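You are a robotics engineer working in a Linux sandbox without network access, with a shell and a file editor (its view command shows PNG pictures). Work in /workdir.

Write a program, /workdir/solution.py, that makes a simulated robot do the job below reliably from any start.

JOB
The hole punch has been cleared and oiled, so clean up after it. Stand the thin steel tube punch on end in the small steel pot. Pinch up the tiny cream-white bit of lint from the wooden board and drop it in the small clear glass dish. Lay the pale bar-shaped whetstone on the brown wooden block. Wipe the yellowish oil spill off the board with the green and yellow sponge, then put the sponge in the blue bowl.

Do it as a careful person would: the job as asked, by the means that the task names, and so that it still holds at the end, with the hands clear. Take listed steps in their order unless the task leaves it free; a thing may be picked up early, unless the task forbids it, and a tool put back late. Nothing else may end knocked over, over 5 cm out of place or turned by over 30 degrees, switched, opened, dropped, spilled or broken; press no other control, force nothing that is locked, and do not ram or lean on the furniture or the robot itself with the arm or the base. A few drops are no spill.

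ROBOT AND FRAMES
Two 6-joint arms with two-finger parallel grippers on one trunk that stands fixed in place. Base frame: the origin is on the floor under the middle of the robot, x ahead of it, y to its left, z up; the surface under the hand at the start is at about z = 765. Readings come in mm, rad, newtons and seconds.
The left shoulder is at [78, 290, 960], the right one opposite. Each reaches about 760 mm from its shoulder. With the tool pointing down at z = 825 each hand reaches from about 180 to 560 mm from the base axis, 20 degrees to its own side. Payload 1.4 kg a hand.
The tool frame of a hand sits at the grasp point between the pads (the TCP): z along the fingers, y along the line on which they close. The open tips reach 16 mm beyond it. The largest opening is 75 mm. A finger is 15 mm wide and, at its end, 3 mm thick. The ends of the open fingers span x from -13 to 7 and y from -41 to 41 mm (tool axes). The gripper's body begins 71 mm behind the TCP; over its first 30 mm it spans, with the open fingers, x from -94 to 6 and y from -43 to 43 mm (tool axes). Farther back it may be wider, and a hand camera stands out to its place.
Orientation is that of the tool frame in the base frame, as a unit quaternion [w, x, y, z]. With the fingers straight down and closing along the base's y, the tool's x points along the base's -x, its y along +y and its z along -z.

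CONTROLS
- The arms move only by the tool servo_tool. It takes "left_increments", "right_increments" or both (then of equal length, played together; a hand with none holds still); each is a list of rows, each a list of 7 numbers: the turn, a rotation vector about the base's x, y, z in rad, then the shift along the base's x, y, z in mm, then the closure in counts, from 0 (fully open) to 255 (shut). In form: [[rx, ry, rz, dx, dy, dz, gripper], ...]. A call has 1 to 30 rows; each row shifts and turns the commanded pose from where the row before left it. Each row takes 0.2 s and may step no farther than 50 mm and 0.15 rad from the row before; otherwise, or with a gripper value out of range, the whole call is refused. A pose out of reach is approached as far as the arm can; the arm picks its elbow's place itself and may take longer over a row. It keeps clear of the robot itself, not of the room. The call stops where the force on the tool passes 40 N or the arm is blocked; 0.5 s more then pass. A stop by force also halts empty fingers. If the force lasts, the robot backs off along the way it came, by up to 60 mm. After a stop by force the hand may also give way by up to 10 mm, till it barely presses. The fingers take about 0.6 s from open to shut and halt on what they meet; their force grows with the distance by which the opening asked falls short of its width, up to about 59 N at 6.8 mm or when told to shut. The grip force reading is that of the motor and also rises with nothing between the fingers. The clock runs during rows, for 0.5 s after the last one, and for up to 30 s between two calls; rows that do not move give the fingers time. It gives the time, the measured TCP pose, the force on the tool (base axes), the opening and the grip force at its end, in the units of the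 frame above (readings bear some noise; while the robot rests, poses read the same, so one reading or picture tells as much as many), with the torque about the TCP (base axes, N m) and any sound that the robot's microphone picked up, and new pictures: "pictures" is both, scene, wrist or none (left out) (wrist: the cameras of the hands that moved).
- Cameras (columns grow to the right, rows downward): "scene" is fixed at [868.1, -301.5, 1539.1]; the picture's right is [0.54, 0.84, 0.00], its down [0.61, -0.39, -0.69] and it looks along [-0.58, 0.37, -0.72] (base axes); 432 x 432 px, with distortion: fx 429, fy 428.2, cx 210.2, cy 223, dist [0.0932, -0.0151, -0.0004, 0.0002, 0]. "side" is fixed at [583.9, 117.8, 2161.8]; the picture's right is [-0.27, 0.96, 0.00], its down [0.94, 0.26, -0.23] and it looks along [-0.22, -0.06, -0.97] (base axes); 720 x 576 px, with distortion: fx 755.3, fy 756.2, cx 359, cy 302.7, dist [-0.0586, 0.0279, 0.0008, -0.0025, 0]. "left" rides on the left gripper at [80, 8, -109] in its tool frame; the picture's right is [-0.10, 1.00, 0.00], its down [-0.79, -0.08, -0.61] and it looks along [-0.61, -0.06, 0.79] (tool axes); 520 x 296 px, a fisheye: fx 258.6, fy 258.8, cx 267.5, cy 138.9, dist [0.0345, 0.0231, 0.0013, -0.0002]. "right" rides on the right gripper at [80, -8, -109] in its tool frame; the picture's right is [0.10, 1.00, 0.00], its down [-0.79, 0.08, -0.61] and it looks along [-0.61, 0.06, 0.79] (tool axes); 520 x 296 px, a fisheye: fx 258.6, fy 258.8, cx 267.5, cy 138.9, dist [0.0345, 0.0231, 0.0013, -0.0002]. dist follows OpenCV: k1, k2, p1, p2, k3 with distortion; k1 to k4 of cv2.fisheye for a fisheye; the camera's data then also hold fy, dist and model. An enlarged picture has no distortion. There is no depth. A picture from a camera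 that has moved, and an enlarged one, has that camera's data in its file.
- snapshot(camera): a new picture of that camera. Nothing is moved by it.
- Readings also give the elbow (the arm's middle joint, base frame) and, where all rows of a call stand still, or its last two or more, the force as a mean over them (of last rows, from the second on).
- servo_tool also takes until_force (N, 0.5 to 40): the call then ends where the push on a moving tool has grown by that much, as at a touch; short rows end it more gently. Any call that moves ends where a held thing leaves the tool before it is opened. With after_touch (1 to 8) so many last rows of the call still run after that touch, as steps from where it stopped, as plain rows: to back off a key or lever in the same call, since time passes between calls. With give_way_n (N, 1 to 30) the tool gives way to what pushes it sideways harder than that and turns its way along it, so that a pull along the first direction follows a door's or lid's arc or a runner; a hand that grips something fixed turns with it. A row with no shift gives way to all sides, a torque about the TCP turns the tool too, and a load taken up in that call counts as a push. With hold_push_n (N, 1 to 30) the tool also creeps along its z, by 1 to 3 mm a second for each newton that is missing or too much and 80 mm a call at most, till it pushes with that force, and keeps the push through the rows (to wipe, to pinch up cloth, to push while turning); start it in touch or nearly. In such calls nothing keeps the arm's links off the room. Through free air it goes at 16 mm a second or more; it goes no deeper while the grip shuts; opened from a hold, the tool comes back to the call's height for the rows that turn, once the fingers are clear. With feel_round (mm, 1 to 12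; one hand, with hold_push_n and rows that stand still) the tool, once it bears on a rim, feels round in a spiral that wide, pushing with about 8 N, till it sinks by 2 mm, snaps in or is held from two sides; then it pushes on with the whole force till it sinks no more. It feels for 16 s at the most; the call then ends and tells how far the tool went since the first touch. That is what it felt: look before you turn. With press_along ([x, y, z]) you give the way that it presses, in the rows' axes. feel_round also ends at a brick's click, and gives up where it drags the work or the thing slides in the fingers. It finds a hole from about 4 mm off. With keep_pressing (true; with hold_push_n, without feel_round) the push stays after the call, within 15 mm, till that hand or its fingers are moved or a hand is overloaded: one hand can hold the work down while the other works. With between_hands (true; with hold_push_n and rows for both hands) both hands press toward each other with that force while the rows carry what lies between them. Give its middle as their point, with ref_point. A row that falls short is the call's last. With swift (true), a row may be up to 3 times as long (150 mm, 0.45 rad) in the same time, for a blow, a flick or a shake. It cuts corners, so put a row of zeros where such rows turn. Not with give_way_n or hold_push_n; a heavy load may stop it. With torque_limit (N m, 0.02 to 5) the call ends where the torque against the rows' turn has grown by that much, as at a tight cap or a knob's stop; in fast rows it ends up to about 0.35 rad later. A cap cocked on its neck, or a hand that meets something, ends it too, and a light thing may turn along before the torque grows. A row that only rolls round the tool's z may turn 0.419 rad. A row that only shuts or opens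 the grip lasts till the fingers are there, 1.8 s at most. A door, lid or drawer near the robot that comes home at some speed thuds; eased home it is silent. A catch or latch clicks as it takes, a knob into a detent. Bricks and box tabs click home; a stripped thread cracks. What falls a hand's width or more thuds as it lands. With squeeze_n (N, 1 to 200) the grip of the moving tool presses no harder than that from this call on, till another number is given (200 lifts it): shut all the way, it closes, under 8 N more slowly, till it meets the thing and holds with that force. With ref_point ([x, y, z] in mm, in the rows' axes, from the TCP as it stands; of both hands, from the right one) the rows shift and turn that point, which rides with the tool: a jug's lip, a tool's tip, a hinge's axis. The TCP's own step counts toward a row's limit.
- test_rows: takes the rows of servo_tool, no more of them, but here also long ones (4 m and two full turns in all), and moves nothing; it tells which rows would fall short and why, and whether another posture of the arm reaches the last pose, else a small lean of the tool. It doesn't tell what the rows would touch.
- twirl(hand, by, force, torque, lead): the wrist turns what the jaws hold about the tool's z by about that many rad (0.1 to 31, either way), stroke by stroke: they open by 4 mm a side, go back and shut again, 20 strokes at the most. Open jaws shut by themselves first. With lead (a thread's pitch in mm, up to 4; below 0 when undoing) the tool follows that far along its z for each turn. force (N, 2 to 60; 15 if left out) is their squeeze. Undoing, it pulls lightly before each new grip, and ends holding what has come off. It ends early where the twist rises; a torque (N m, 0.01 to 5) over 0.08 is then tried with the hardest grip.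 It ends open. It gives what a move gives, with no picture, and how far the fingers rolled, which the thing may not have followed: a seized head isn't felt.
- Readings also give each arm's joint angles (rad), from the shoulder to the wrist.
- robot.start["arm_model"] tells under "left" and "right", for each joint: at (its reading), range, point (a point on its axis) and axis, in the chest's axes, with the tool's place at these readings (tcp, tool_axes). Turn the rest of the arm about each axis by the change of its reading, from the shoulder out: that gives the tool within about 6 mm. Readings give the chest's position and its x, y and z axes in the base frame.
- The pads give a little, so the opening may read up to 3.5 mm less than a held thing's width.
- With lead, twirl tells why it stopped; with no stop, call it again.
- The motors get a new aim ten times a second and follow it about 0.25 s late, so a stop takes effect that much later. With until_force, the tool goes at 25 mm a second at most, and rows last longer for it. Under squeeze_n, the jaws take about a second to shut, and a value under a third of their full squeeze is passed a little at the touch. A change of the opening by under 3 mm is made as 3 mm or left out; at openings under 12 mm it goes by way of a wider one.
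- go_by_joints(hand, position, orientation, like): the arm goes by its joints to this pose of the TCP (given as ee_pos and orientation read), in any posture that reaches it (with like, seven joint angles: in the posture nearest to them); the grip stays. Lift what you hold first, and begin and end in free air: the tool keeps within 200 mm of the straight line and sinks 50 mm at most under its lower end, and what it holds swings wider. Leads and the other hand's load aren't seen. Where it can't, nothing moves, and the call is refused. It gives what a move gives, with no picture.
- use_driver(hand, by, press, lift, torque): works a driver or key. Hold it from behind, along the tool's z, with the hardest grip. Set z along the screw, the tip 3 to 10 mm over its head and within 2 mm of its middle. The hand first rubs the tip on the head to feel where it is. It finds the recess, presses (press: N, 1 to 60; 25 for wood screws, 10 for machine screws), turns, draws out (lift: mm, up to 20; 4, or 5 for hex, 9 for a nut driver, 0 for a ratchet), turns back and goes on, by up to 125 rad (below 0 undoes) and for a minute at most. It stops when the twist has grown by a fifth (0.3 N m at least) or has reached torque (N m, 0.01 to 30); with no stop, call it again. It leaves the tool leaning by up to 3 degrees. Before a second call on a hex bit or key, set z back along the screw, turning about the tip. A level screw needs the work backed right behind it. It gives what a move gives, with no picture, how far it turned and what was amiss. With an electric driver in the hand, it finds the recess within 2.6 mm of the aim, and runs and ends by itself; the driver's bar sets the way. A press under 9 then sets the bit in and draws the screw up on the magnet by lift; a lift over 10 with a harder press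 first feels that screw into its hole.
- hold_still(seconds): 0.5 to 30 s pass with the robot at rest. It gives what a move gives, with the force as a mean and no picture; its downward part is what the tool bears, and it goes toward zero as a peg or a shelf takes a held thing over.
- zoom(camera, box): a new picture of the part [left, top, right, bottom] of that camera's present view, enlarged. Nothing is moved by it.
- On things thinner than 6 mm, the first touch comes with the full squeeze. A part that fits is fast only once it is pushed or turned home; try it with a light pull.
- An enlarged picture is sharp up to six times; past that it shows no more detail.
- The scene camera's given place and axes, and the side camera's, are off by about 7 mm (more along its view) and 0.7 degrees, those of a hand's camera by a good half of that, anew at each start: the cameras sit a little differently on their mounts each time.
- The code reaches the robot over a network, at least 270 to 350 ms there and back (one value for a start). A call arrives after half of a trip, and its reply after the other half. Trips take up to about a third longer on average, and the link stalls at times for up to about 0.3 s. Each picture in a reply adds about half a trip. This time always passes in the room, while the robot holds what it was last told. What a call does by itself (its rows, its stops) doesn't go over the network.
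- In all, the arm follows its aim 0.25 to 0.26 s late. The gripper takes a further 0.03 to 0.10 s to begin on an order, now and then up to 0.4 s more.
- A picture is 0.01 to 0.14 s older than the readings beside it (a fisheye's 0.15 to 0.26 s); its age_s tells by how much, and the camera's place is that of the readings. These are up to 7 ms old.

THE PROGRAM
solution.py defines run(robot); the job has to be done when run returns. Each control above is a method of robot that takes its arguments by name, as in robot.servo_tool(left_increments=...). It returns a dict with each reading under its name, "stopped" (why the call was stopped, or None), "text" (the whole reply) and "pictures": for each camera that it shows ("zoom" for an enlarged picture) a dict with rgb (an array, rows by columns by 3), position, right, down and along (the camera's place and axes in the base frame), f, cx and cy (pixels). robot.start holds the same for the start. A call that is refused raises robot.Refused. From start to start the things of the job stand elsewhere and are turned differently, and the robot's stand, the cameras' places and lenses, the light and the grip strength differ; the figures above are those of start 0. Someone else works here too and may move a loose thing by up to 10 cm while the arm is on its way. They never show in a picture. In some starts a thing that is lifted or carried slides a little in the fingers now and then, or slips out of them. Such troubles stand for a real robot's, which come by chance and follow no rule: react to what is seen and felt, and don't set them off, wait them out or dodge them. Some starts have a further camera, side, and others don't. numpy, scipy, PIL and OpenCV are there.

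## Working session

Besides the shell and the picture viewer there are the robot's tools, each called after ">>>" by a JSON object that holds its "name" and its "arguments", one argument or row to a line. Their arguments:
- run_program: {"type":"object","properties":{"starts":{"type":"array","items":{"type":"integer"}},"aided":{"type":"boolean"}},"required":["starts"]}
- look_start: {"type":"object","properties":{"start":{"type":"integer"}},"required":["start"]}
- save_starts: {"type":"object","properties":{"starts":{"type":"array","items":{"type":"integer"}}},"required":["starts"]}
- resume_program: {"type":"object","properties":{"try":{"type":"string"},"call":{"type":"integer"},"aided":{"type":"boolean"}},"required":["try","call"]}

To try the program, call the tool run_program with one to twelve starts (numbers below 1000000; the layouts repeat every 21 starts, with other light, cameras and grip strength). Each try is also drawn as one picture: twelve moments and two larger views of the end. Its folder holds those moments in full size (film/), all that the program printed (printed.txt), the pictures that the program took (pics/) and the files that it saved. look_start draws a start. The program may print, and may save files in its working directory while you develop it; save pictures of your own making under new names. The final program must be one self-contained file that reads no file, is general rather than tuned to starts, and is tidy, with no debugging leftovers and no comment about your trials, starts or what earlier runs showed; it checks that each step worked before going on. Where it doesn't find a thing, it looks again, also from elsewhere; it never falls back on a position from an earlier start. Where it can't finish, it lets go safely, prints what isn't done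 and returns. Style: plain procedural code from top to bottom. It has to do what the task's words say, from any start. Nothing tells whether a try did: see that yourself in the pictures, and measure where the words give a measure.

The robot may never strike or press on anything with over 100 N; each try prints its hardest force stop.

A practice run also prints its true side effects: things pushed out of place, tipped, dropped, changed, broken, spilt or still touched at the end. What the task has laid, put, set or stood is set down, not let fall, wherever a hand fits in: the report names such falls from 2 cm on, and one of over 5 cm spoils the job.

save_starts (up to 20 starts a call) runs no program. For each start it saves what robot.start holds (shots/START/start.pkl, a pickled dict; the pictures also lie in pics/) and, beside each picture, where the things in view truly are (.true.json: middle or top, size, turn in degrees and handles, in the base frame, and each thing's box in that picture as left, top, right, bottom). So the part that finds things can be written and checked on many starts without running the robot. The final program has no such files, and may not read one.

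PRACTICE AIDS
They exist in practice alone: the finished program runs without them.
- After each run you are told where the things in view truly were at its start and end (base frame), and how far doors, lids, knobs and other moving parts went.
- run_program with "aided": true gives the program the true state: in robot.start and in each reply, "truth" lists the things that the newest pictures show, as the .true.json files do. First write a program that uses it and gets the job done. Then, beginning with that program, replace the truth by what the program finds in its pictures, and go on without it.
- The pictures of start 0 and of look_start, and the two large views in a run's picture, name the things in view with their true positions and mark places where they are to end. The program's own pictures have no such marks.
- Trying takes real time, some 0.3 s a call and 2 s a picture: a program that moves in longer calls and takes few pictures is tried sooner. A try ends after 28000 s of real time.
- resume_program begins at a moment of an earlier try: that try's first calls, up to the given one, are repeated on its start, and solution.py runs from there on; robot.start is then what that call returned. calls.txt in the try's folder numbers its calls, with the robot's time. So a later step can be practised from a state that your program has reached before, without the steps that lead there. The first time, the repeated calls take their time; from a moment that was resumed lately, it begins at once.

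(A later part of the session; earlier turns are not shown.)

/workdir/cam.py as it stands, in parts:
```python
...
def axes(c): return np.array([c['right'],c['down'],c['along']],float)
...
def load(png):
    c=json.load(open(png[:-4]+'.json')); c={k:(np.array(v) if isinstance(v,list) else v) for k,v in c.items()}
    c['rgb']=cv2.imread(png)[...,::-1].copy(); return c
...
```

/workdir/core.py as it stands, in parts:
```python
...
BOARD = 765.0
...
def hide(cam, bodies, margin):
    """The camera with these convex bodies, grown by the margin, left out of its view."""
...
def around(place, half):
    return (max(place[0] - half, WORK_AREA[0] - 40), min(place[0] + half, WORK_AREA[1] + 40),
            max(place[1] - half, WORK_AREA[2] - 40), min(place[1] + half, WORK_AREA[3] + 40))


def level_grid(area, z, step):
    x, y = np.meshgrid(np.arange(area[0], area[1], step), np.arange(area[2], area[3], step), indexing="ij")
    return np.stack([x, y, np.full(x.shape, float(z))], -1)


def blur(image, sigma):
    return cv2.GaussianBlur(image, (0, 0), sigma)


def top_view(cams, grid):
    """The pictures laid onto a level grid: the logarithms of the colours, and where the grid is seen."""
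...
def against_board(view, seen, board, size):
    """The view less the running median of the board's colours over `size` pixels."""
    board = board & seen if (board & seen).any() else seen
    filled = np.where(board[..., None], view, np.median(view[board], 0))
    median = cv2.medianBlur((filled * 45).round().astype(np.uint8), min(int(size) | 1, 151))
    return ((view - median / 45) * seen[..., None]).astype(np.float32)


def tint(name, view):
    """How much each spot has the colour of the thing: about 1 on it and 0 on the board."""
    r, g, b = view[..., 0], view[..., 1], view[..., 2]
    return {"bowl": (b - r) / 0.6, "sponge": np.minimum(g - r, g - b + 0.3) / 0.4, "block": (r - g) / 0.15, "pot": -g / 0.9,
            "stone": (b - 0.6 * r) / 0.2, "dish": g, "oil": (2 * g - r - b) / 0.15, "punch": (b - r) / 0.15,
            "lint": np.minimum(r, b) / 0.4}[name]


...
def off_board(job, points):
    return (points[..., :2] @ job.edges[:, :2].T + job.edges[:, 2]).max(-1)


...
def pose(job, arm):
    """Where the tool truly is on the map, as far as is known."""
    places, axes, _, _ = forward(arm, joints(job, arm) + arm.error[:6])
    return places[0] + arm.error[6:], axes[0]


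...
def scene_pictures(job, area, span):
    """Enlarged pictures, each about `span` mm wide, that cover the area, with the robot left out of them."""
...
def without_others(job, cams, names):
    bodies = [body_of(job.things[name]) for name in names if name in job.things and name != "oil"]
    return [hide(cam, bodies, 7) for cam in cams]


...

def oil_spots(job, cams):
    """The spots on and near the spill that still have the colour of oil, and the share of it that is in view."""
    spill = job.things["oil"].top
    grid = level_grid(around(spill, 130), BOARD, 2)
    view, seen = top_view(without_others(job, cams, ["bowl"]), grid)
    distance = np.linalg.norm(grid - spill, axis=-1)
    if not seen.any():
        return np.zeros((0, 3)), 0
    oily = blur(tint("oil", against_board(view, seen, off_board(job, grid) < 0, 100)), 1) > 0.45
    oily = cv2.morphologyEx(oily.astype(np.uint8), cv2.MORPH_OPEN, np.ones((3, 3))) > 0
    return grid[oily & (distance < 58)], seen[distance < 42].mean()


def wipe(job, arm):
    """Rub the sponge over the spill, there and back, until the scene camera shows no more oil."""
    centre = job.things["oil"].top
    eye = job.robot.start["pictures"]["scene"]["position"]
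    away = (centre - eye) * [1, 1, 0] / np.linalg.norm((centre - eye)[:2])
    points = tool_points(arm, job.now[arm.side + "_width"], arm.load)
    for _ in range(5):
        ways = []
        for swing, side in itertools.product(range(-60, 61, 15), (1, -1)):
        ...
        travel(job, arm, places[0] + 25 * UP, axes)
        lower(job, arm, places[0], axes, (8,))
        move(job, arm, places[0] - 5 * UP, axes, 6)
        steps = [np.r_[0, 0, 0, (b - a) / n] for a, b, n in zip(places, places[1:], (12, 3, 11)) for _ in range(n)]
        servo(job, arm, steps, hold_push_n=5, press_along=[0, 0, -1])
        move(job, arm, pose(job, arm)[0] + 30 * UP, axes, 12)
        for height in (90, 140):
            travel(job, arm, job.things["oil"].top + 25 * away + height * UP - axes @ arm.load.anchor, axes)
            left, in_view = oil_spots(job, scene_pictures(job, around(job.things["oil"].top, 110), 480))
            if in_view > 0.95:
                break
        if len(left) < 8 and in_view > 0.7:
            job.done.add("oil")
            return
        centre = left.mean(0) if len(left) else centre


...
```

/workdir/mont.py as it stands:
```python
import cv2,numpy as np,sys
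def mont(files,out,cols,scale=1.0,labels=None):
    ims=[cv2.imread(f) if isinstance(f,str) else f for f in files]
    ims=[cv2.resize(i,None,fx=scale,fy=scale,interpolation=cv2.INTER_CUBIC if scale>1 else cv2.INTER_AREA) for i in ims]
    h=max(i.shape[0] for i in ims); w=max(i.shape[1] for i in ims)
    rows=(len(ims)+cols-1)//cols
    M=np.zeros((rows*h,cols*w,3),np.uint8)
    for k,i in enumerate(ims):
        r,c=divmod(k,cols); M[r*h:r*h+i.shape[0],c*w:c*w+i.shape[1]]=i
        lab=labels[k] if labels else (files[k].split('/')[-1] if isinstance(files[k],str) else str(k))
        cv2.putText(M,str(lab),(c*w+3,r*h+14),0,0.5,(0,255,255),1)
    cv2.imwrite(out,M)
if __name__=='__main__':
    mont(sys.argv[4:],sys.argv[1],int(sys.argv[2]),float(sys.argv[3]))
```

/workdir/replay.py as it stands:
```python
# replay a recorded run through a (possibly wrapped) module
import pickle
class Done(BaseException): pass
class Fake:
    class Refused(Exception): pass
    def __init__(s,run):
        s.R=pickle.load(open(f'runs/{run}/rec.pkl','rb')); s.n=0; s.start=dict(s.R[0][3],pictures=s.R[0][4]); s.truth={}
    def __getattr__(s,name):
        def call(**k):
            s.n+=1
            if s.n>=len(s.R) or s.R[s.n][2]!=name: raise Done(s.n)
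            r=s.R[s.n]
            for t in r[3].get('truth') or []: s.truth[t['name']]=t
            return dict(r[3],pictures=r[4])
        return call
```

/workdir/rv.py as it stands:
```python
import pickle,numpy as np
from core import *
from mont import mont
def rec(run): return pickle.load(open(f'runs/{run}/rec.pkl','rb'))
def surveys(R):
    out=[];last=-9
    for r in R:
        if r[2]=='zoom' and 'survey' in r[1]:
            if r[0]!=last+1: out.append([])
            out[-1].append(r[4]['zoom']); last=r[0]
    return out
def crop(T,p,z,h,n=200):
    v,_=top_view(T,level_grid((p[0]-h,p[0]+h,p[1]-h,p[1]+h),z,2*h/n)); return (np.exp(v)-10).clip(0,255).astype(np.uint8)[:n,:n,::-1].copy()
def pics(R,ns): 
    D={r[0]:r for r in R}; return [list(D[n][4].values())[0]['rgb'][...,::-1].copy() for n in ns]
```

View /workdir/v/a.png

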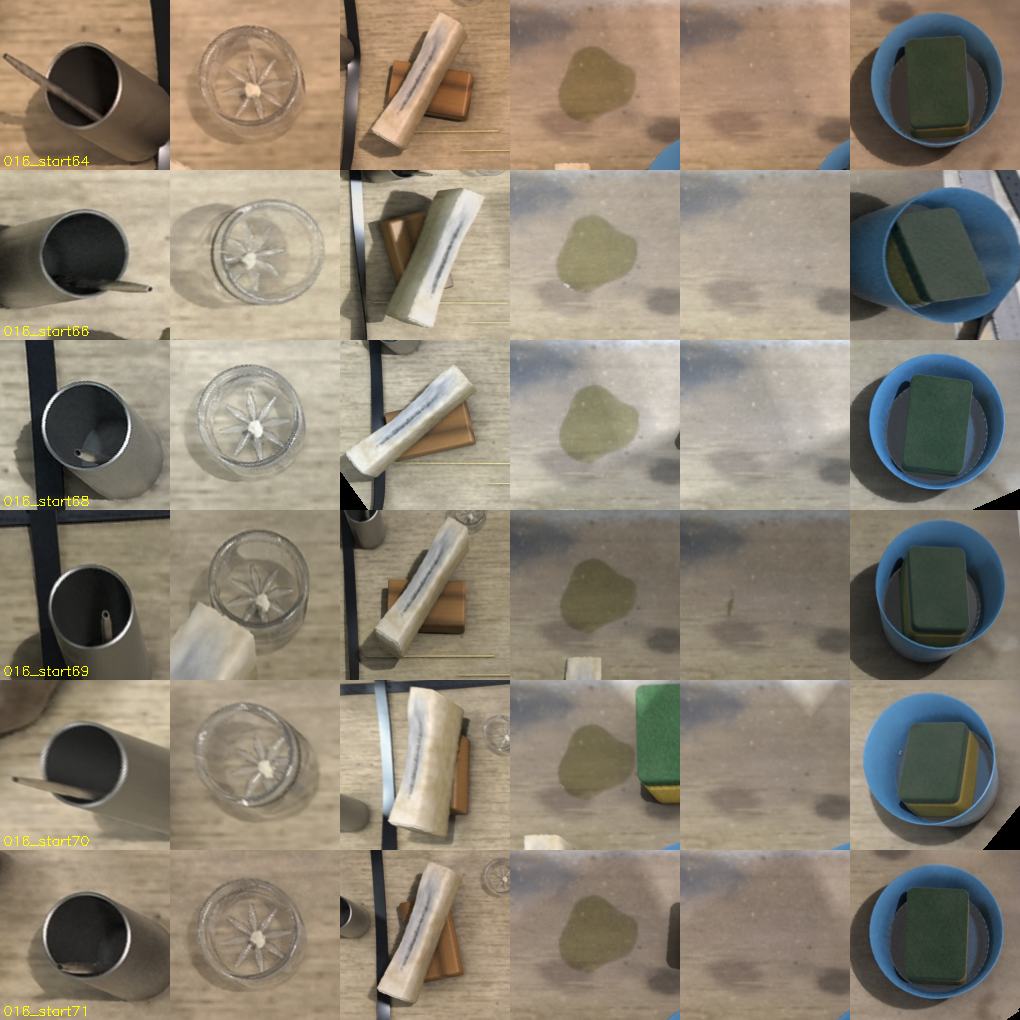

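```bash
cd /workdir && cp core.py core016.py && grep -E "oil_spots" runs/016_start69/log.txt | tr '\n' ' '; grep -E "^[0-9]+ wipe l" runs/016_start69/log.txt | sed -E 's/ +/ /g' | cut -c1-140; cat > d17.py <<'EOF'
# collect the inputs of every oil check by replay
import sys,pickle,numpy as np,importlib
from replay import *
for run in sys.argv[1:]:
    C=importlib.reload(importlib.import_module('core'+run[:3])); C.print=lambda *a:None
    os_=C.oil_spots; out=[]
    def oil_spots(job,cams):
        out.append((job,cams)); return os_(job,cams)
    C.oil_spots=oil_spots
    F=Fake(run)
    try: C.run(F)
    except Done as e: print('diverged',e)
    if out:
        job=out[0][0]
        pickle.dump(dict(things=job.things,first_seen=job.first_seen,edges=job.edges,first=job.first_tiles,last=job.tiles,checks=[c for _,c in out]),open(f'v/oil_{run}.pkl','wb'))
EOF
(OMP_NUM_THREADS=1 python3 d17.py 016_start64 016_start66 016_start68 015_start51 015_start60 > o1.txt 2>&1 &
OMP_NUM_THREADS=1 python3 d17.py 016_start69 016_start70 016_start71 015_start44 > o2.txt 2>&1; wait); cat o1.txt o2.txt; ls v/oil_*
```

```text
   oil_spots 0 1.00 128 wipe l t282.8 6 d [ -2. 2. -14.] p [294. 270. 801.] [-6. 11. -1.] el 2.46 F [-0. -0. 8.] w 26.2 
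129 wipe l t288.9 26 d [ 24. -17. 0.] p [298. 229. 799.] [-5. 7. -8.] el 2.36 F [-3. -7. 10.] w 26.2 
130 wipe l t291.1 6 d [-1. 0. 30.] p [312. 253. 821.] [-7. 14. 5.] el 2.38 F [0. 0. 0.] w 25.9 
v/oil_015_start44.pkl
v/oil_015_start51.pkl
v/oil_015_start60.pkl
v/oil_016_start64.pkl
v/oil_016_start66.pkl
v/oil_016_start68.pkl
v/oil_016_start69.pkl
v/oil_016_start70.pkl
v/oil_016_start71.pkl
```

```bash
cd /workdir && cat > d18.py <<'EOF'
from rv import *
import glob
cols=[]
for f,ks in (('016_start64',(0,1)),('016_start69',(0,)),('015_start51',(0,1)),('016_start66',(0,)),('016_start70',(0,))):
    D=pickle.load(open(f'v/oil_{f}.pkl','rb')); job=SimpleNamespace(edges=D['edges'],things=D['things'])
    spill=D['first_seen']['oil'].top; grid=level_grid(around(spill,130),BOARD,1)
    def T(cams):
        view,seen=top_view(cams,grid); t=blur(tint('oil',against_board(view,seen,off_board(job,grid)<0,151)),1.5)
        return view,seen,t
    v0,s0,t0=T(D['first'])
    for k in ks:
        v,s,t=T(D['checks'][k]); c=np.s_[60:200,60:200]
        im=lambda v:(np.exp(v)-10).clip(0,255).astype(np.uint8)[c][...,::-1]
        g=lambda t:np.repeat((t*120+60).clip(0,255).astype(np.uint8)[c][...,None],3,2)
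        cols.append(np.vstack([im(v),g(t),g(t0)]))
cv2.imwrite('v/a.png',np.hstack(cols))
EOF
python3 d18.py
```

```text
(no output)
```

View /workdir/v/a.png

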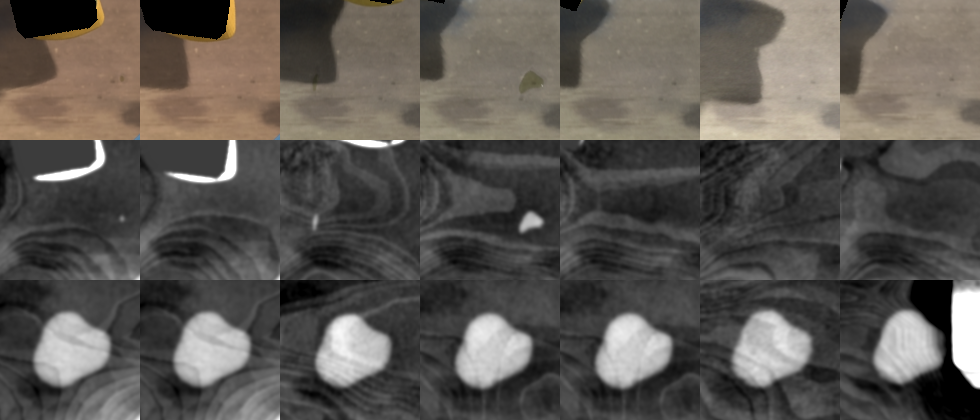

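```bash
cd /workdir && python3 - <<'EOF'
s=open('core.py').read()
def rep(a,b,n=1):
    global s
    assert s.count(a)==n,(a,s.count(a))
    s=s.replace(a,b)
a=s.index('def oil_spots'); b=s.index('def wipe(job')
s=s[:a]+'''def oil_spots(job, cams):
    """The square millimetres of the spill that still have the colour of oil, and the share of it that is in view."""
    spill = job.things["oil"].top
    grid = level_grid(around(spill, 130), BOARD, 1)
    view, seen = top_view(without_others(job, cams, ["bowl"]), grid)
    distance = np.linalg.norm(grid - spill, axis=-1)
    if not seen.any():
        return np.zeros((0, 3)), 0
    colour = blur(tint("oil", against_board(view, seen, off_board(job, grid) < 0, 150)), 1.5)
    seen &= cv2.dilate(colour, np.ones((11, 11))) < 2.5
    return grid[seen & (colour > 0.55) & (distance < 50)], seen[distance < 42].mean()


'''+s[b:]
rep('''            left, in_view = oil_spots(job, scene_pictures(job, around(job.things["oil"].top, 110), 480))
''','''            sponge = pose(job, arm)[0] + arm.load.points @ axes.T
            pictures = scene_pictures(job, around(job.things["oil"].top, 110), 480)
            left, in_view = oil_spots(job, [hide(picture, [sponge], 12) for picture in pictures])
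''')
rep('''        if len(left) < 8 and in_view > 0.7:''','''        if len(left) < 12 and in_view > 0.8:''')
open('core.py','w').write(s)
EOF
cat > d19.py <<'EOF'
from rv import *
import glob
for f in sorted(glob.glob('v/oil_*.pkl')):
    D=pickle.load(open(f,'rb')); job=SimpleNamespace(edges=D['edges'],things=dict(D['things'],oil=D['first_seen']['oil']))
    r=lambda c:(lambda a:f'{len(a[0])}/{a[1]:.2f}')(oil_spots(job,c))
    print(f[6:-4],'first',r(D['first']),'checks',[r(c) for c in D['checks']],'last',r(D['last']))
EOF
python3 d19.py; for r in 016_start70 016_start68; do echo $r; awk '/is_in_place lint True/{f=1} /is_in_place stone/{f=0} f' runs/$r/log.txt | grep -E "find (block|stone|dish) |TRUE.*(stone|block)|register|^[0-9]+ put_down" | grep -v none | sed -E 's/ +/ /g; s/\[ /[/g; s/\.([] ])/\1/g; s/ t[0-9.]+ [0-9]+ d \[[^]]*\]//; s/\.0//g; s/ tilt ([0-9]+) \[[^]]*\]/ \1/; s/ el .* w [0-9.]+//' | cut -c1-120 | head -24; grep -m1 "find dish s" runs/$r/log.txt; done
```

```text
015_start44 first 3974/1.00 checks ['0/1.00'] last 0/1.00
015_start51 first 3792/1.00 checks ['240/1.00', '0/1.00'] last 0/1.00
015_start60 first 4051/1.00 checks ['0/1.00'] last 0/1.00
016_start64 first 3811/1.00 checks ['3/0.90', '42/0.89', '57/0.91', '9/0.91', '0/0.92'] last 0/1.00
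016_start66 first 4130/1.00 checks ['0/1.00'] last 0/1.00
016_start68 first 4002/1.00 checks ['0/0.85', '0/1.00'] last 0/1.00
016_start69 first 3721/1.00 checks ['41/1.00'] last 28/1.00
016_start70 first 3370/0.99 checks ['0/1.00'] last 0/1.00
016_start71 first 4015/1.00 checks ['0/0.88', '0/1.00'] last 0/1.00
016_start70
 find block s [563 -57 787] -2 s0.60
 find stone s [604 154 810] 0 s0.66
 register [-0.8 0.2 -0.6] [-0.3 0.5 0.1]
 find stone s [604 154 810] 2 s0.64
 register [0 0.6 1.4] [-0 0.2 -0.1]
 TRUE 102 stone [599, 133, 788] yaw 0 0
 TRUE 103 stone [601, 133, 831] yaw -1 2 | to [604 152 831] err [3 0 10] 1.4
104 put_down/travel l p [560 -69 846] [-16 47 7] 
 TRUE 104 stone [554, -72, 839] yaw -9 1 | to [563 -57 854] err [-2 1 -2] 0.8
 register [0 5.5 -4.3] [0.8 0.3 0.2]
 find block s [569 -39 787] 0 s0.48
108 put_down/travel l p [566 -61 846] [-14 48 6] 
 TRUE 108 stone [559, -67, 840] yaw -8 1 | to [569 -39 854] err [-1 -3 -7] 0.5
 register FAIL
 find block s [569 -39 787] 0 s0.44
112 put_down/lower l p [568 -57 850] [-14 48 6] 
 TRUE 112 stone [560, -63, 844] yaw -8 1 | to [569 -39 846] err [-1 0 5] 0.2
113 put_down/lower l p [570 -59 850] [-14 48 6] 
 TRUE 113 stone [563, -65, 844] yaw -8 1 | to [569 -39 846] err [2 -1 6] 0.5
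114 put_down/lower l p [567 -56 824] [-14 48 7] 
 TRUE 114 stone [560, -61, 818] yaw -8 1 | to [569 -39 832] err [-2 2 -6] 0.3
115 put_down l p [571 -58 823] [-14 49 6] 
 TRUE 115 stone [564, -64, 817] yaw -8 1 | to [569 -39 818] err [3 0 6] 0.5
116 put_down l p [570 -59 817] [-14 48 6] 
   find dish s [505.   33.8 782. ] 0 s0.37
016_start68
 find block s [571 -137 787] -78 s0.94
 find stone s [500 86 810] 0 s0.83
 register [9.5 2.8 0.1] [-1.3 0.3 -1.3]
 find stone s [502 86 810] 0 s0.63
 register FAIL
 find stone s [502 86 810] 0 s0.46
 TRUE 75 stone [503, 73, 831] yaw 0 2 | to [498 86 829] err [6 -5 10] 2.3
76 put_down/travel l p [560 -145 865] [-53 57 4] 
 TRUE 76 stone [564, -145, 845] yaw -49 3 | to [570 -135 852] err [0 2 7] 2.6
 register FAIL
 find block s [575 -131 787] -76 s0.44
79 put_down/lower l p [558 -148 850] [-50 56 -0] 
 TRUE 79 stone [561, -150, 829] yaw -50 2 | to [570 -135 844] err [-2 -3 -1] 0.7
80 put_down/lower l p [560 -148 838] [-49 57 -1] 
 TRUE 80 stone [562, -150, 818] yaw -50 1 | to [570 -135 830] err [-1 -2 1] 0.5
81 put_down l p [563 -148 830] [-49 58 -1] 
 TRUE 81 stone [565, -150, 810] yaw -50 1 | to [570 -135 816] err [2 -1 6] 0.8
82 put_down l p [562 -148 829] [-49 58 -1] | to [570 -135 816] err [2 -2 6] 0.9
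83 put_down l p [564 -150 825] [-49 57 -1] 
 TRUE 83 stone [568, -152, 810] yaw -50 1 | to [572 -137 822] err [1 -2 -4] 0.7
84 put_down/let_go/grip l p [561 -147 811] [-49 55 -1] 
85 put_down/let_go l p [533 -113 838] [-48 52 -2] | to [547 -108 851] err [-5 6 -19] 2.9
 find stone s [570 -148 832] -50 s0.74
   find dish s [400.  -32.5 782. ] 0 s0.52
```

```bash
cd /workdir; ls; wc -l core.py shim.py; sed -n 1,330p core.py
```

```text
cam.py
cmdtrace.py
core.py
core015.py
core016.py
core_v1.py
core_v2.py
core_v3.py
d1.py
d10.py
d11.py
d12.py
d13.py
d14.py
d15.py
d16.py
d17.py
d18.py
d19.py
d2.py
d3.py
d4.py
d5.py
d6.py
d7.py
d8.py
d9.py
data.py
devlib.py
e1.py
e2.py
e3.py
fin.py
jq.py
kin.py
lg.sh
mont.py
o1.txt
o2.txt
obs.pkl
pick.py
pics
r1.py
r2.py
r3.py
r4.py
r5.py
r6.py
ref.npy
ref.py
reg.py
replay.py
runs
rv.py
see.py
sets.py
shim.py
shots
sm.sh
solution.py
start0
tab.py
v
  961 core.py
   58 shim.py
 1019 total
"""Clean up after the hole punch.

The scene camera maps the board and finds the things on it. Before each grasp and each release the
hand's camera is matched to that map, which tells where the hand truly is. Lengths are in mm,
headings and pitches in degrees, joint angles in rad.
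"""
import itertools
from types import SimpleNamespace

import cv2
import numpy as np
from scipy.optimize import least_squares
from scipy.spatial import ConvexHull
from scipy.spatial.transform import Rotation

BOARD = 765.0
WORK_AREA = (170, 770, -470, 540)
UP = np.array([0.0, 0.0, 1.0])

# Height, length and width of each thing, whether it is round, and the least score that counts as seen.
# The things are looked for in this order, the plainest first.
SHAPES = {
    "bowl": (56, 140, 140, True, 0.45),
    "sponge": (32, 88, 58, False, 0.40),
    "block": (22, 118, 68, False, 0.42),
    "pot": (50, 48, 48, True, 0.52),
    "stone": (45, 197, 38, False, 0.45),
    "dish": (17, 53, 53, True, 0.36),
    "oil": (0, 62, 62, True, 0.35),
    "punch": (3, 78, 7, False, 0.40),
    "lint": (3, 8, 8, True, 0.40),
}

# The things that the hand's camera places better than the map does, and the least score for that.
SEEN_CLOSE = {"punch": 0.22, "lint": 0.24, "sponge": 0.5}

# How each thing is taken and put down, in the job's order.
# pad: the place along the fingers that grips it, at `level` over the board and `shifts` from its middle;
# pitches: the leans of the hand, the best first; widths: the openings that mean it is held;
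# rest: the height over the board at which it is let go; it comes from `rise` above and `slant` short of there.
HANDLING = {
    "punch": SimpleNamespace(goal="pot", pad=12, level=4, shifts=(17,), pitches=(-28, -22, -15, -8, 0),
                             opening=30, squeeze=200, widths=(2, 10), weight=0,
                             rest=21, rise=72, slant=10, release=18),
    "lint": SimpleNamespace(goal="dish", pad=13, level=3, shifts=(0,), pitches=(0, 10, 20, 30, 40),
                            opening=27, squeeze=200, widths=(1, 12), weight=0,
                            rest=16, rise=20, slant=0, release=24),
    "stone": SimpleNamespace(goal="block", pad=0, level=32, shifts=(0, -8), pitches=range(15, 56, 5),
                             opening=50, squeeze=200, widths=(25, 48), weight=6.5,
                             rest=22, rise=28, slant=0, release=50),
    "sponge": SimpleNamespace(goal="bowl", pad=0, level=27, shifts=(0,), pitches=(10, 0, 20, 30, 40),
                              opening=75, squeeze=12, widths=(15, 66), weight=0,
                              rest=24, rise=52, slant=0, release=75),
}

JOINTS = [0, 1, 3, 4, 5, 6]
STIFFNESS = np.array([80, 80, 80, 10, 10, 10]) * 1000.0
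ERROR_SPREAD = np.array([0.015, 0.015, 0.015, 0.04, 0.04, 0.05, 10, 10, 4])
PLAY = np.array([0, 0.016, 0.009, 0.008, 0, 0])
LEAST_ELBOW = 0.62


class Setback(Exception):
    """A step went wrong and has to be begun again."""


# ---------------------------------------------------------------- geometry

def unit(yaw):
    a = np.radians(yaw)
    return np.array([np.cos(a), np.sin(a), 0.0])


def facing(heading, pitch):
    """The tool's axes with the fingers down and leaning by `pitch` toward `heading`."""
    return Rotation.from_euler("ZY", [heading, -pitch], degrees=True).as_matrix() @ np.diag([-1.0, 1, -1])


def turned(rotvec):
    return Rotation.from_rotvec(rotvec).as_matrix()


def turn_between(start, end):
    return Rotation.from_matrix(end @ np.swapaxes(start, -1, -2)).as_rotvec()


def step_between(start, end):
    return np.r_[turn_between(start[1], end[1]), end[0] - start[0]]


def outside(name, yaw, x, y):
    """How far the offsets x, y from a thing's middle lie outside its outline."""
    _, length, width, is_round, _ = SHAPES[name]
    if is_round:
        return np.hypot(x, y) - width / 2
    c, s, _ = unit(yaw)
    return np.maximum(abs(c * x + s * y) - length / 2, abs(c * y - s * x) - width / 2)


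def body_of(thing):
    """Points round the top and the foot of a thing."""
    height, length, width, is_round, _ = SHAPES[thing.name]
    if is_round:
        rim = [unit(a) * width / 2 for a in range(0, 360, 20)]
    else:
        rim = [unit(thing.yaw) * u * length + unit(thing.yaw + 90) * v * width
               for u in np.linspace(-0.5, 0.5, 11) for v in (-0.5, 0, 0.5)]
    return np.vstack([thing.top + rim, thing.top + rim - height * UP])


def moved_to(thing, place):
    return SimpleNamespace(name=thing.name, top=np.r_[place[:2], thing.top[2]], yaw=thing.yaw, score=thing.score)


def hand_parts(opening):
    """Points on the two fingers, the gripper's body and its camera, in the tool frame."""
    profile = ((16, -4, 3), (0, -13, 6), (-15, -30, 10), (-30, -48, 15), (-43, -65, 20), (-55, -80, 24), (-71, -94, 24))
    fingers = [[(x, side * (opening / 2 + y), z) for z, back, thick in profile
                for x in np.linspace(back, 6, 4) for y in (0, thick)] for side in (-1, 1)]
    body = list(itertools.product(np.linspace(-94, 6, 5), np.linspace(-55, 55, 5), (-71, -100, -130)))
    camera = list(itertools.product((35, 65, 96), (-24, 0, 24), (-92, -126)))
    return [np.array(part, float) for part in (*fingers, body, camera)]


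def clearance(job, points, places, axes, skip):
    """For each pose, the least distance from the tool's points to the things that are not skipped."""
    world = places[:, None] + points @ np.swapaxes(axes, 1, 2)
    gaps = [np.maximum(outside(t.name, t.yaw, world[..., 0] - t.top[0], world[..., 1] - t.top[1]),
                       world[..., 2] - t.top[2]).min(1)
            for name, t in job.things.items() if name not in (*skip, "oil", "lint")]
    return np.min(gaps + [np.full(len(places), 100.0)], 0)


# ---------------------------------------------------------------- pictures

def project(cam, points):
    d = (np.asarray(points, float) - cam["position"]) @ np.array([cam["right"], cam["down"], cam["along"]]).T
    depth = np.maximum(d[..., 2], 1e-3)
    x, y = d[..., 0] / depth, d[..., 1] / depth
    k, scale = cam.get("dist"), 1
    if k is not None and cam["model"] == "fisheye":
        r = np.hypot(x, y) + 1e-9
        scale = np.arctan(r) * np.polyval([k[3], k[2], k[1], k[0], 1], np.arctan(r) ** 2) / r
    elif k is not None:
        scale = np.polyval([k[4], k[1], k[0], 1], np.minimum(x * x + y * y, 1.5))
    return np.stack([cam["cx"] + cam["f"] * x * scale, cam["cy"] + cam.get("fy", cam["f"]) * y * scale], -1)


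def carried(cam, axes, place):
    """The camera turned by `axes` about the origin and then shifted to `place`."""
    return dict(cam, position=axes @ cam["position"] + place, **{k: axes @ cam[k] for k in ("right", "down", "along")})


def hide(cam, bodies, margin):
    """The camera with these convex bodies, grown by the margin, left out of its view."""
    clear = cam.get("clear", np.ones(cam["rgb"].shape[:2], np.uint8)).copy()
    grow = margin * np.vstack([np.eye(3), -np.eye(3)])
    for body in bodies:
        points = (body[:, None] + grow).reshape(-1, 3)
        points = points[(points - cam["position"]) @ cam["along"] > 5]
        if len(points):
            cv2.fillConvexPoly(clear, cv2.convexHull(project(cam, points).clip(-9999, 9999).astype(np.int32)), 0)
    return dict(cam, clear=clear)


def around(place, half):
    return (max(place[0] - half, WORK_AREA[0] - 40), min(place[0] + half, WORK_AREA[1] + 40),
            max(place[1] - half, WORK_AREA[2] - 40), min(place[1] + half, WORK_AREA[3] + 40))


def level_grid(area, z, step):
    x, y = np.meshgrid(np.arange(area[0], area[1], step), np.arange(area[2], area[3], step), indexing="ij")
    return np.stack([x, y, np.full(x.shape, float(z))], -1)


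def blur(image, sigma):
    return cv2.GaussianBlur(image, (0, 0), sigma)


def top_view(cams, grid):
    """The pictures laid onto a level grid: the logarithms of the colours, and where the grid is seen."""
    total = np.zeros(grid.shape, np.float32)
    weight = np.zeros(grid.shape[:2], np.float32)
    step = grid[1, 0, 0] - grid[0, 0, 0]
    for cam in cams:
        uv = project(cam, grid).astype(np.float32).clip(-9, 9999)
        distance = np.linalg.norm(grid - cam["position"], axis=-1)
        seen = cv2.remap(hide(cam, [], 0)["clear"], uv, None, cv2.INTER_NEAREST)
        seen *= distance < 3.5 * (cam["position"][2] - grid[0, 0, 2])
        if seen.any():
            w = cv2.distanceTransform(seen, cv2.DIST_L2, 3).clip(0, 20)
            smooth = blur(cam["rgb"].astype(np.float32), 0.4 * step * cam["f"] / np.median(distance[seen > 0]))
            total += w[..., None] * cv2.remap(smooth, uv, None, cv2.INTER_LINEAR, borderMode=cv2.BORDER_REPLICATE)
            weight += w
    return np.log(total / (weight[..., None] + 1e-6) + 10), weight > 0


def against_board(view, seen, board, size):
    """The view less the running median of the board's colours over `size` pixels."""
    board = board & seen if (board & seen).any() else seen
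    filled = np.where(board[..., None], view, np.median(view[board], 0))
    median = cv2.medianBlur((filled * 45).round().astype(np.uint8), min(int(size) | 1, 151))
    return ((view - median / 45) * seen[..., None]).astype(np.float32)


def tint(name, view):
    """How much each spot has the colour of the thing: about 1 on it and 0 on the board."""
    r, g, b = view[..., 0], view[..., 1], view[..., 2]
    return {"bowl": (b - r) / 0.6, "sponge": np.minimum(g - r, g - b + 0.3) / 0.4, "block": (r - g) / 0.15, "pot": -g / 0.9,
            "stone": (b - 0.6 * r) / 0.2, "dish": g, "oil": (2 * g - r - b) / 0.15, "punch": (b - r) / 0.15,
            "lint": np.minimum(r, b) / 0.4}[name]


def edge_field(view, seen, faint):
    """Edges as complex numbers: twice the gradient's angle, and of length 1 where they are not faint."""
    g = (cv2.Sobel(view, cv2.CV_32F, 0, 1) + 1j * cv2.Sobel(view, cv2.CV_32F, 1, 0)) / 8
    return (g * g).mean(2) / ((abs(g) ** 2).mean(2) + faint ** 2) * cv2.erode(seen.astype(np.uint8), np.ones((3, 3)))


def mean_under(image, kernel):
    """At every place, the image's mean under the kernel; for complex ones, the part that agrees."""
    kernel = kernel / abs(kernel).sum()
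    parts = [(image.real, kernel.real)] + [(image.imag, kernel.imag)] * np.iscomplexobj(image)
    return sum(cv2.filter2D(i.astype(np.float32), -1, k.astype(np.float32), borderType=cv2.BORDER_CONSTANT)
               for i, k in parts)


def board_edges(tiles):
    """The edges of the largest wood-coloured region, as half planes."""
    grid = level_grid(WORK_AREA, BOARD, 4)
    view, seen = top_view(tiles, grid)
    view = view - np.median(view[seen], 0)
    wood = seen & (abs(view[..., 0] - view[..., 2]) < 0.15) & (view[..., 1] > -0.6)
    wood = cv2.morphologyEx(wood.astype(np.uint8), cv2.MORPH_OPEN, np.ones((7, 7)))
    _, labels, stats, _ = cv2.connectedComponentsWithStats(cv2.dilate(wood, np.ones((9, 9))))
    return ConvexHull(grid[(labels == 1 + stats[1:, 4].argmax()) & (wood > 0)][:, :2]).equations


def off_board(job, points):
    return (points[..., :2] @ job.edges[:, :2].T + job.edges[:, 2]).max(-1)


def best_match(job, name, cams, centre, reach, step, yaws, lift):
    """The place and turn within reach of the centre at which the thing's outline and colour fit best."""
    height, length, width, is_round, _ = SHAPES[name]
    grid = level_grid(around(centre, reach + length / 2 + width / 4 + height + 35), BOARD + lift + height, step)
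    view, seen = top_view(cams, grid)
    best = SimpleNamespace(name=name, top=centre, yaw=0, score=0.0)
    if not seen.any():
        return best
    edges = edge_field(view, seen, 0.02 if name == "dish" else 0.035)
    board = off_board(job, grid) < 8
    view = against_board(view, seen, board, (30 + 3 * width + 1.5 * length) / step)
    colour = tint(name, view).clip(-0.15, 1.3)
    clutter = np.where(seen, abs(view @ [[0, 3, 0], [0.7, -3, -1.5], [0, 0, 1.5]]).max(2).clip(0, 0.6), 0.12)
    allowed = board & (np.linalg.norm((grid - centre)[..., :2], axis=-1) <= reach)
    eye = cams[0]["position"]
    foot = (eye - centre)[:2] * height / (eye[2] - BOARD - lift)
    band = 4 + width / 8
    n = int((np.hypot(length, width) / 2 + np.linalg.norm(foot) + max(3 * band, 24)) / step) + 2
    x, y = np.mgrid[-n:n + 1, -n:n + 1] * step
    for yaw in [0] if is_round else yaws:
        c, s, _ = unit(yaw)
        along, across = c * x + s * y, c * y - s * x
        top = outside(name, yaw, x, y)
        taper = 20 if name == "bowl" else 0
        body = np.min([outside(name, yaw, x - t * foot[0], y - t * foot[1]) + t * taper for t in np.linspace(0, 1, 9)], 0)
        normal = np.gradient(top, step, axis=0) + 1j * np.gradient(top, step, axis=1)
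        outline = mean_under(edges, normal ** 2 * np.exp(-(top / max(0.8 * step, 0.02 * width + 0.8)) ** 2 / 2))
        if name == "dish":
            spoke = x - 0.55 * foot[0] + 1j * (y - 0.55 * foot[1])
            star = np.exp(8j * np.angle(spoke)) * (abs(spoke) > 4) * (abs(spoke) < 16)
            fine = colour - blur(colour, 2 / step)
            contrast = 1.3 * np.hypot(mean_under(fine, star.real), mean_under(fine, star.imag))
            contrast /= mean_under(abs(fine), abs(star)) + 0.02
        else:
            ring = (body > band / 3) & (body < 4 * band / 3)
            sector = (across > 0) + 2 * (along > 0) * is_round
            beside = np.array([mean_under(colour, ring * (sector == k) * 1.0) for k in np.unique(sector)])
            contrast = mean_under(colour, (top < 0) * 1.0) - (beside.mean(0) if name == "pot" else beside.max(0))
        score = contrast if name == "oil" else np.sqrt(outline.clip(0) * contrast.clip(0))
        if name == "stone":
            streak = (abs(along) < 50) * (abs(across) < 14) * np.where(abs(across) < 4.5, -2.1, 1)
            score *= 0.7 + 0.3 * (mean_under(view[..., 1], streak) / 0.06).clip(0, 1)
        if name == "punch":
            lengthwise = (edges * np.exp(-2j * np.radians(yaw + 90))).real + 0.5 * ~seen
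            ends = [(abs(along - end) < 9) * (abs(across) < 7) * 1.0 for end in (-54, 54)]
            score -= np.max([mean_under(lengthwise, end) for end in ends], 0).clip(0.15) - 0.15
        if name in ("dish", "punch", "lint"):
            score -= 2 * (mean_under(clutter, (body > 0.7 * band) * (body < 3 * band) * 1.0) - 0.1).clip(0)
        at = np.unravel_index((score * allowed).argmax(), score.shape)
        if allowed[at] and score[at] > best.score:
            best = SimpleNamespace(name=name, top=grid[at], yaw=yaw, score=float(score[at]))
    return best


def find(job, name, cams, near=None, reach=700, lift=0, least=None):
    """The thing as these pictures show it, within reach of where `near` is, or None."""
    centre, yaw = (near.top, near.yaw) if near else (np.array([470, 35, BOARD]), 0)
    step = 1.25 if name in ("dish", "punch", "lint") else 2 if name in ("pot", "oil") else 4
    rough = best_match(job, name, cams, centre, reach, step, yaw + np.arange(-90, 90, 6), lift)
    thing = best_match(job, name, cams, rough.top, 12, min(step, 2), rough.yaw + np.arange(-6, 7, 1.5), lift)
    return thing if max(rough.score, thing.score) >= (least or SHAPES[name][4]) else None


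def grain(cams, grid):
    """The fine texture of the top view, and where it is seen."""
    view, seen = top_view(cams, grid)
    w = seen.astype(np.float32)
    fine, coarse = (blur(view.mean(2) * w, s) / (blur(w, s) + 1e-4) for s in (0.7, 5))
    return np.tanh((fine - coarse) * w / 0.08), seen


def matching_spots(cam, tiles, grid, half, search, stride):
    """Spots of the board as the camera places them, and where the same spots lie on the map."""
    mine, seen = grain([cam], grid)
    mapped, known = grain(tiles, grid)
    mapped = cv2.copyMakeBorder(mapped, search, search, search, search, cv2.BORDER_CONSTANT)
    step = grid[1, 0, 0] - grid[0, 0, 0]
    pairs = []
    for i, j in itertools.product(range(half, grid.shape[0] - half, stride), range(half, grid.shape[1] - half, stride)):
        patch = np.s_[i - half:i + half + 1, j - half:j + half + 1]
        if (seen[patch] & known[patch]).mean() < 0.85:
            continue
        fit = cv2.matchTemplate(mapped[i - half:i + half + 2 * search + 1, j - half:j + half + 2 * search + 1],
                                mine[patch], cv2.TM_CCOEFF_NORMED)
        _, peak, _, (b, a) = cv2.minMaxLoc(fit)
        if peak > 0.4 and 0 < a < 2 * search and 0 < b < 2 * search:
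            da, db = ((lo - hi) / (2 * (lo + hi - 2 * peak) - 1e-9)
                      for lo, hi in ((fit[a - 1, b], fit[a + 1, b]), (fit[a, b - 1], fit[a, b + 1])))
```

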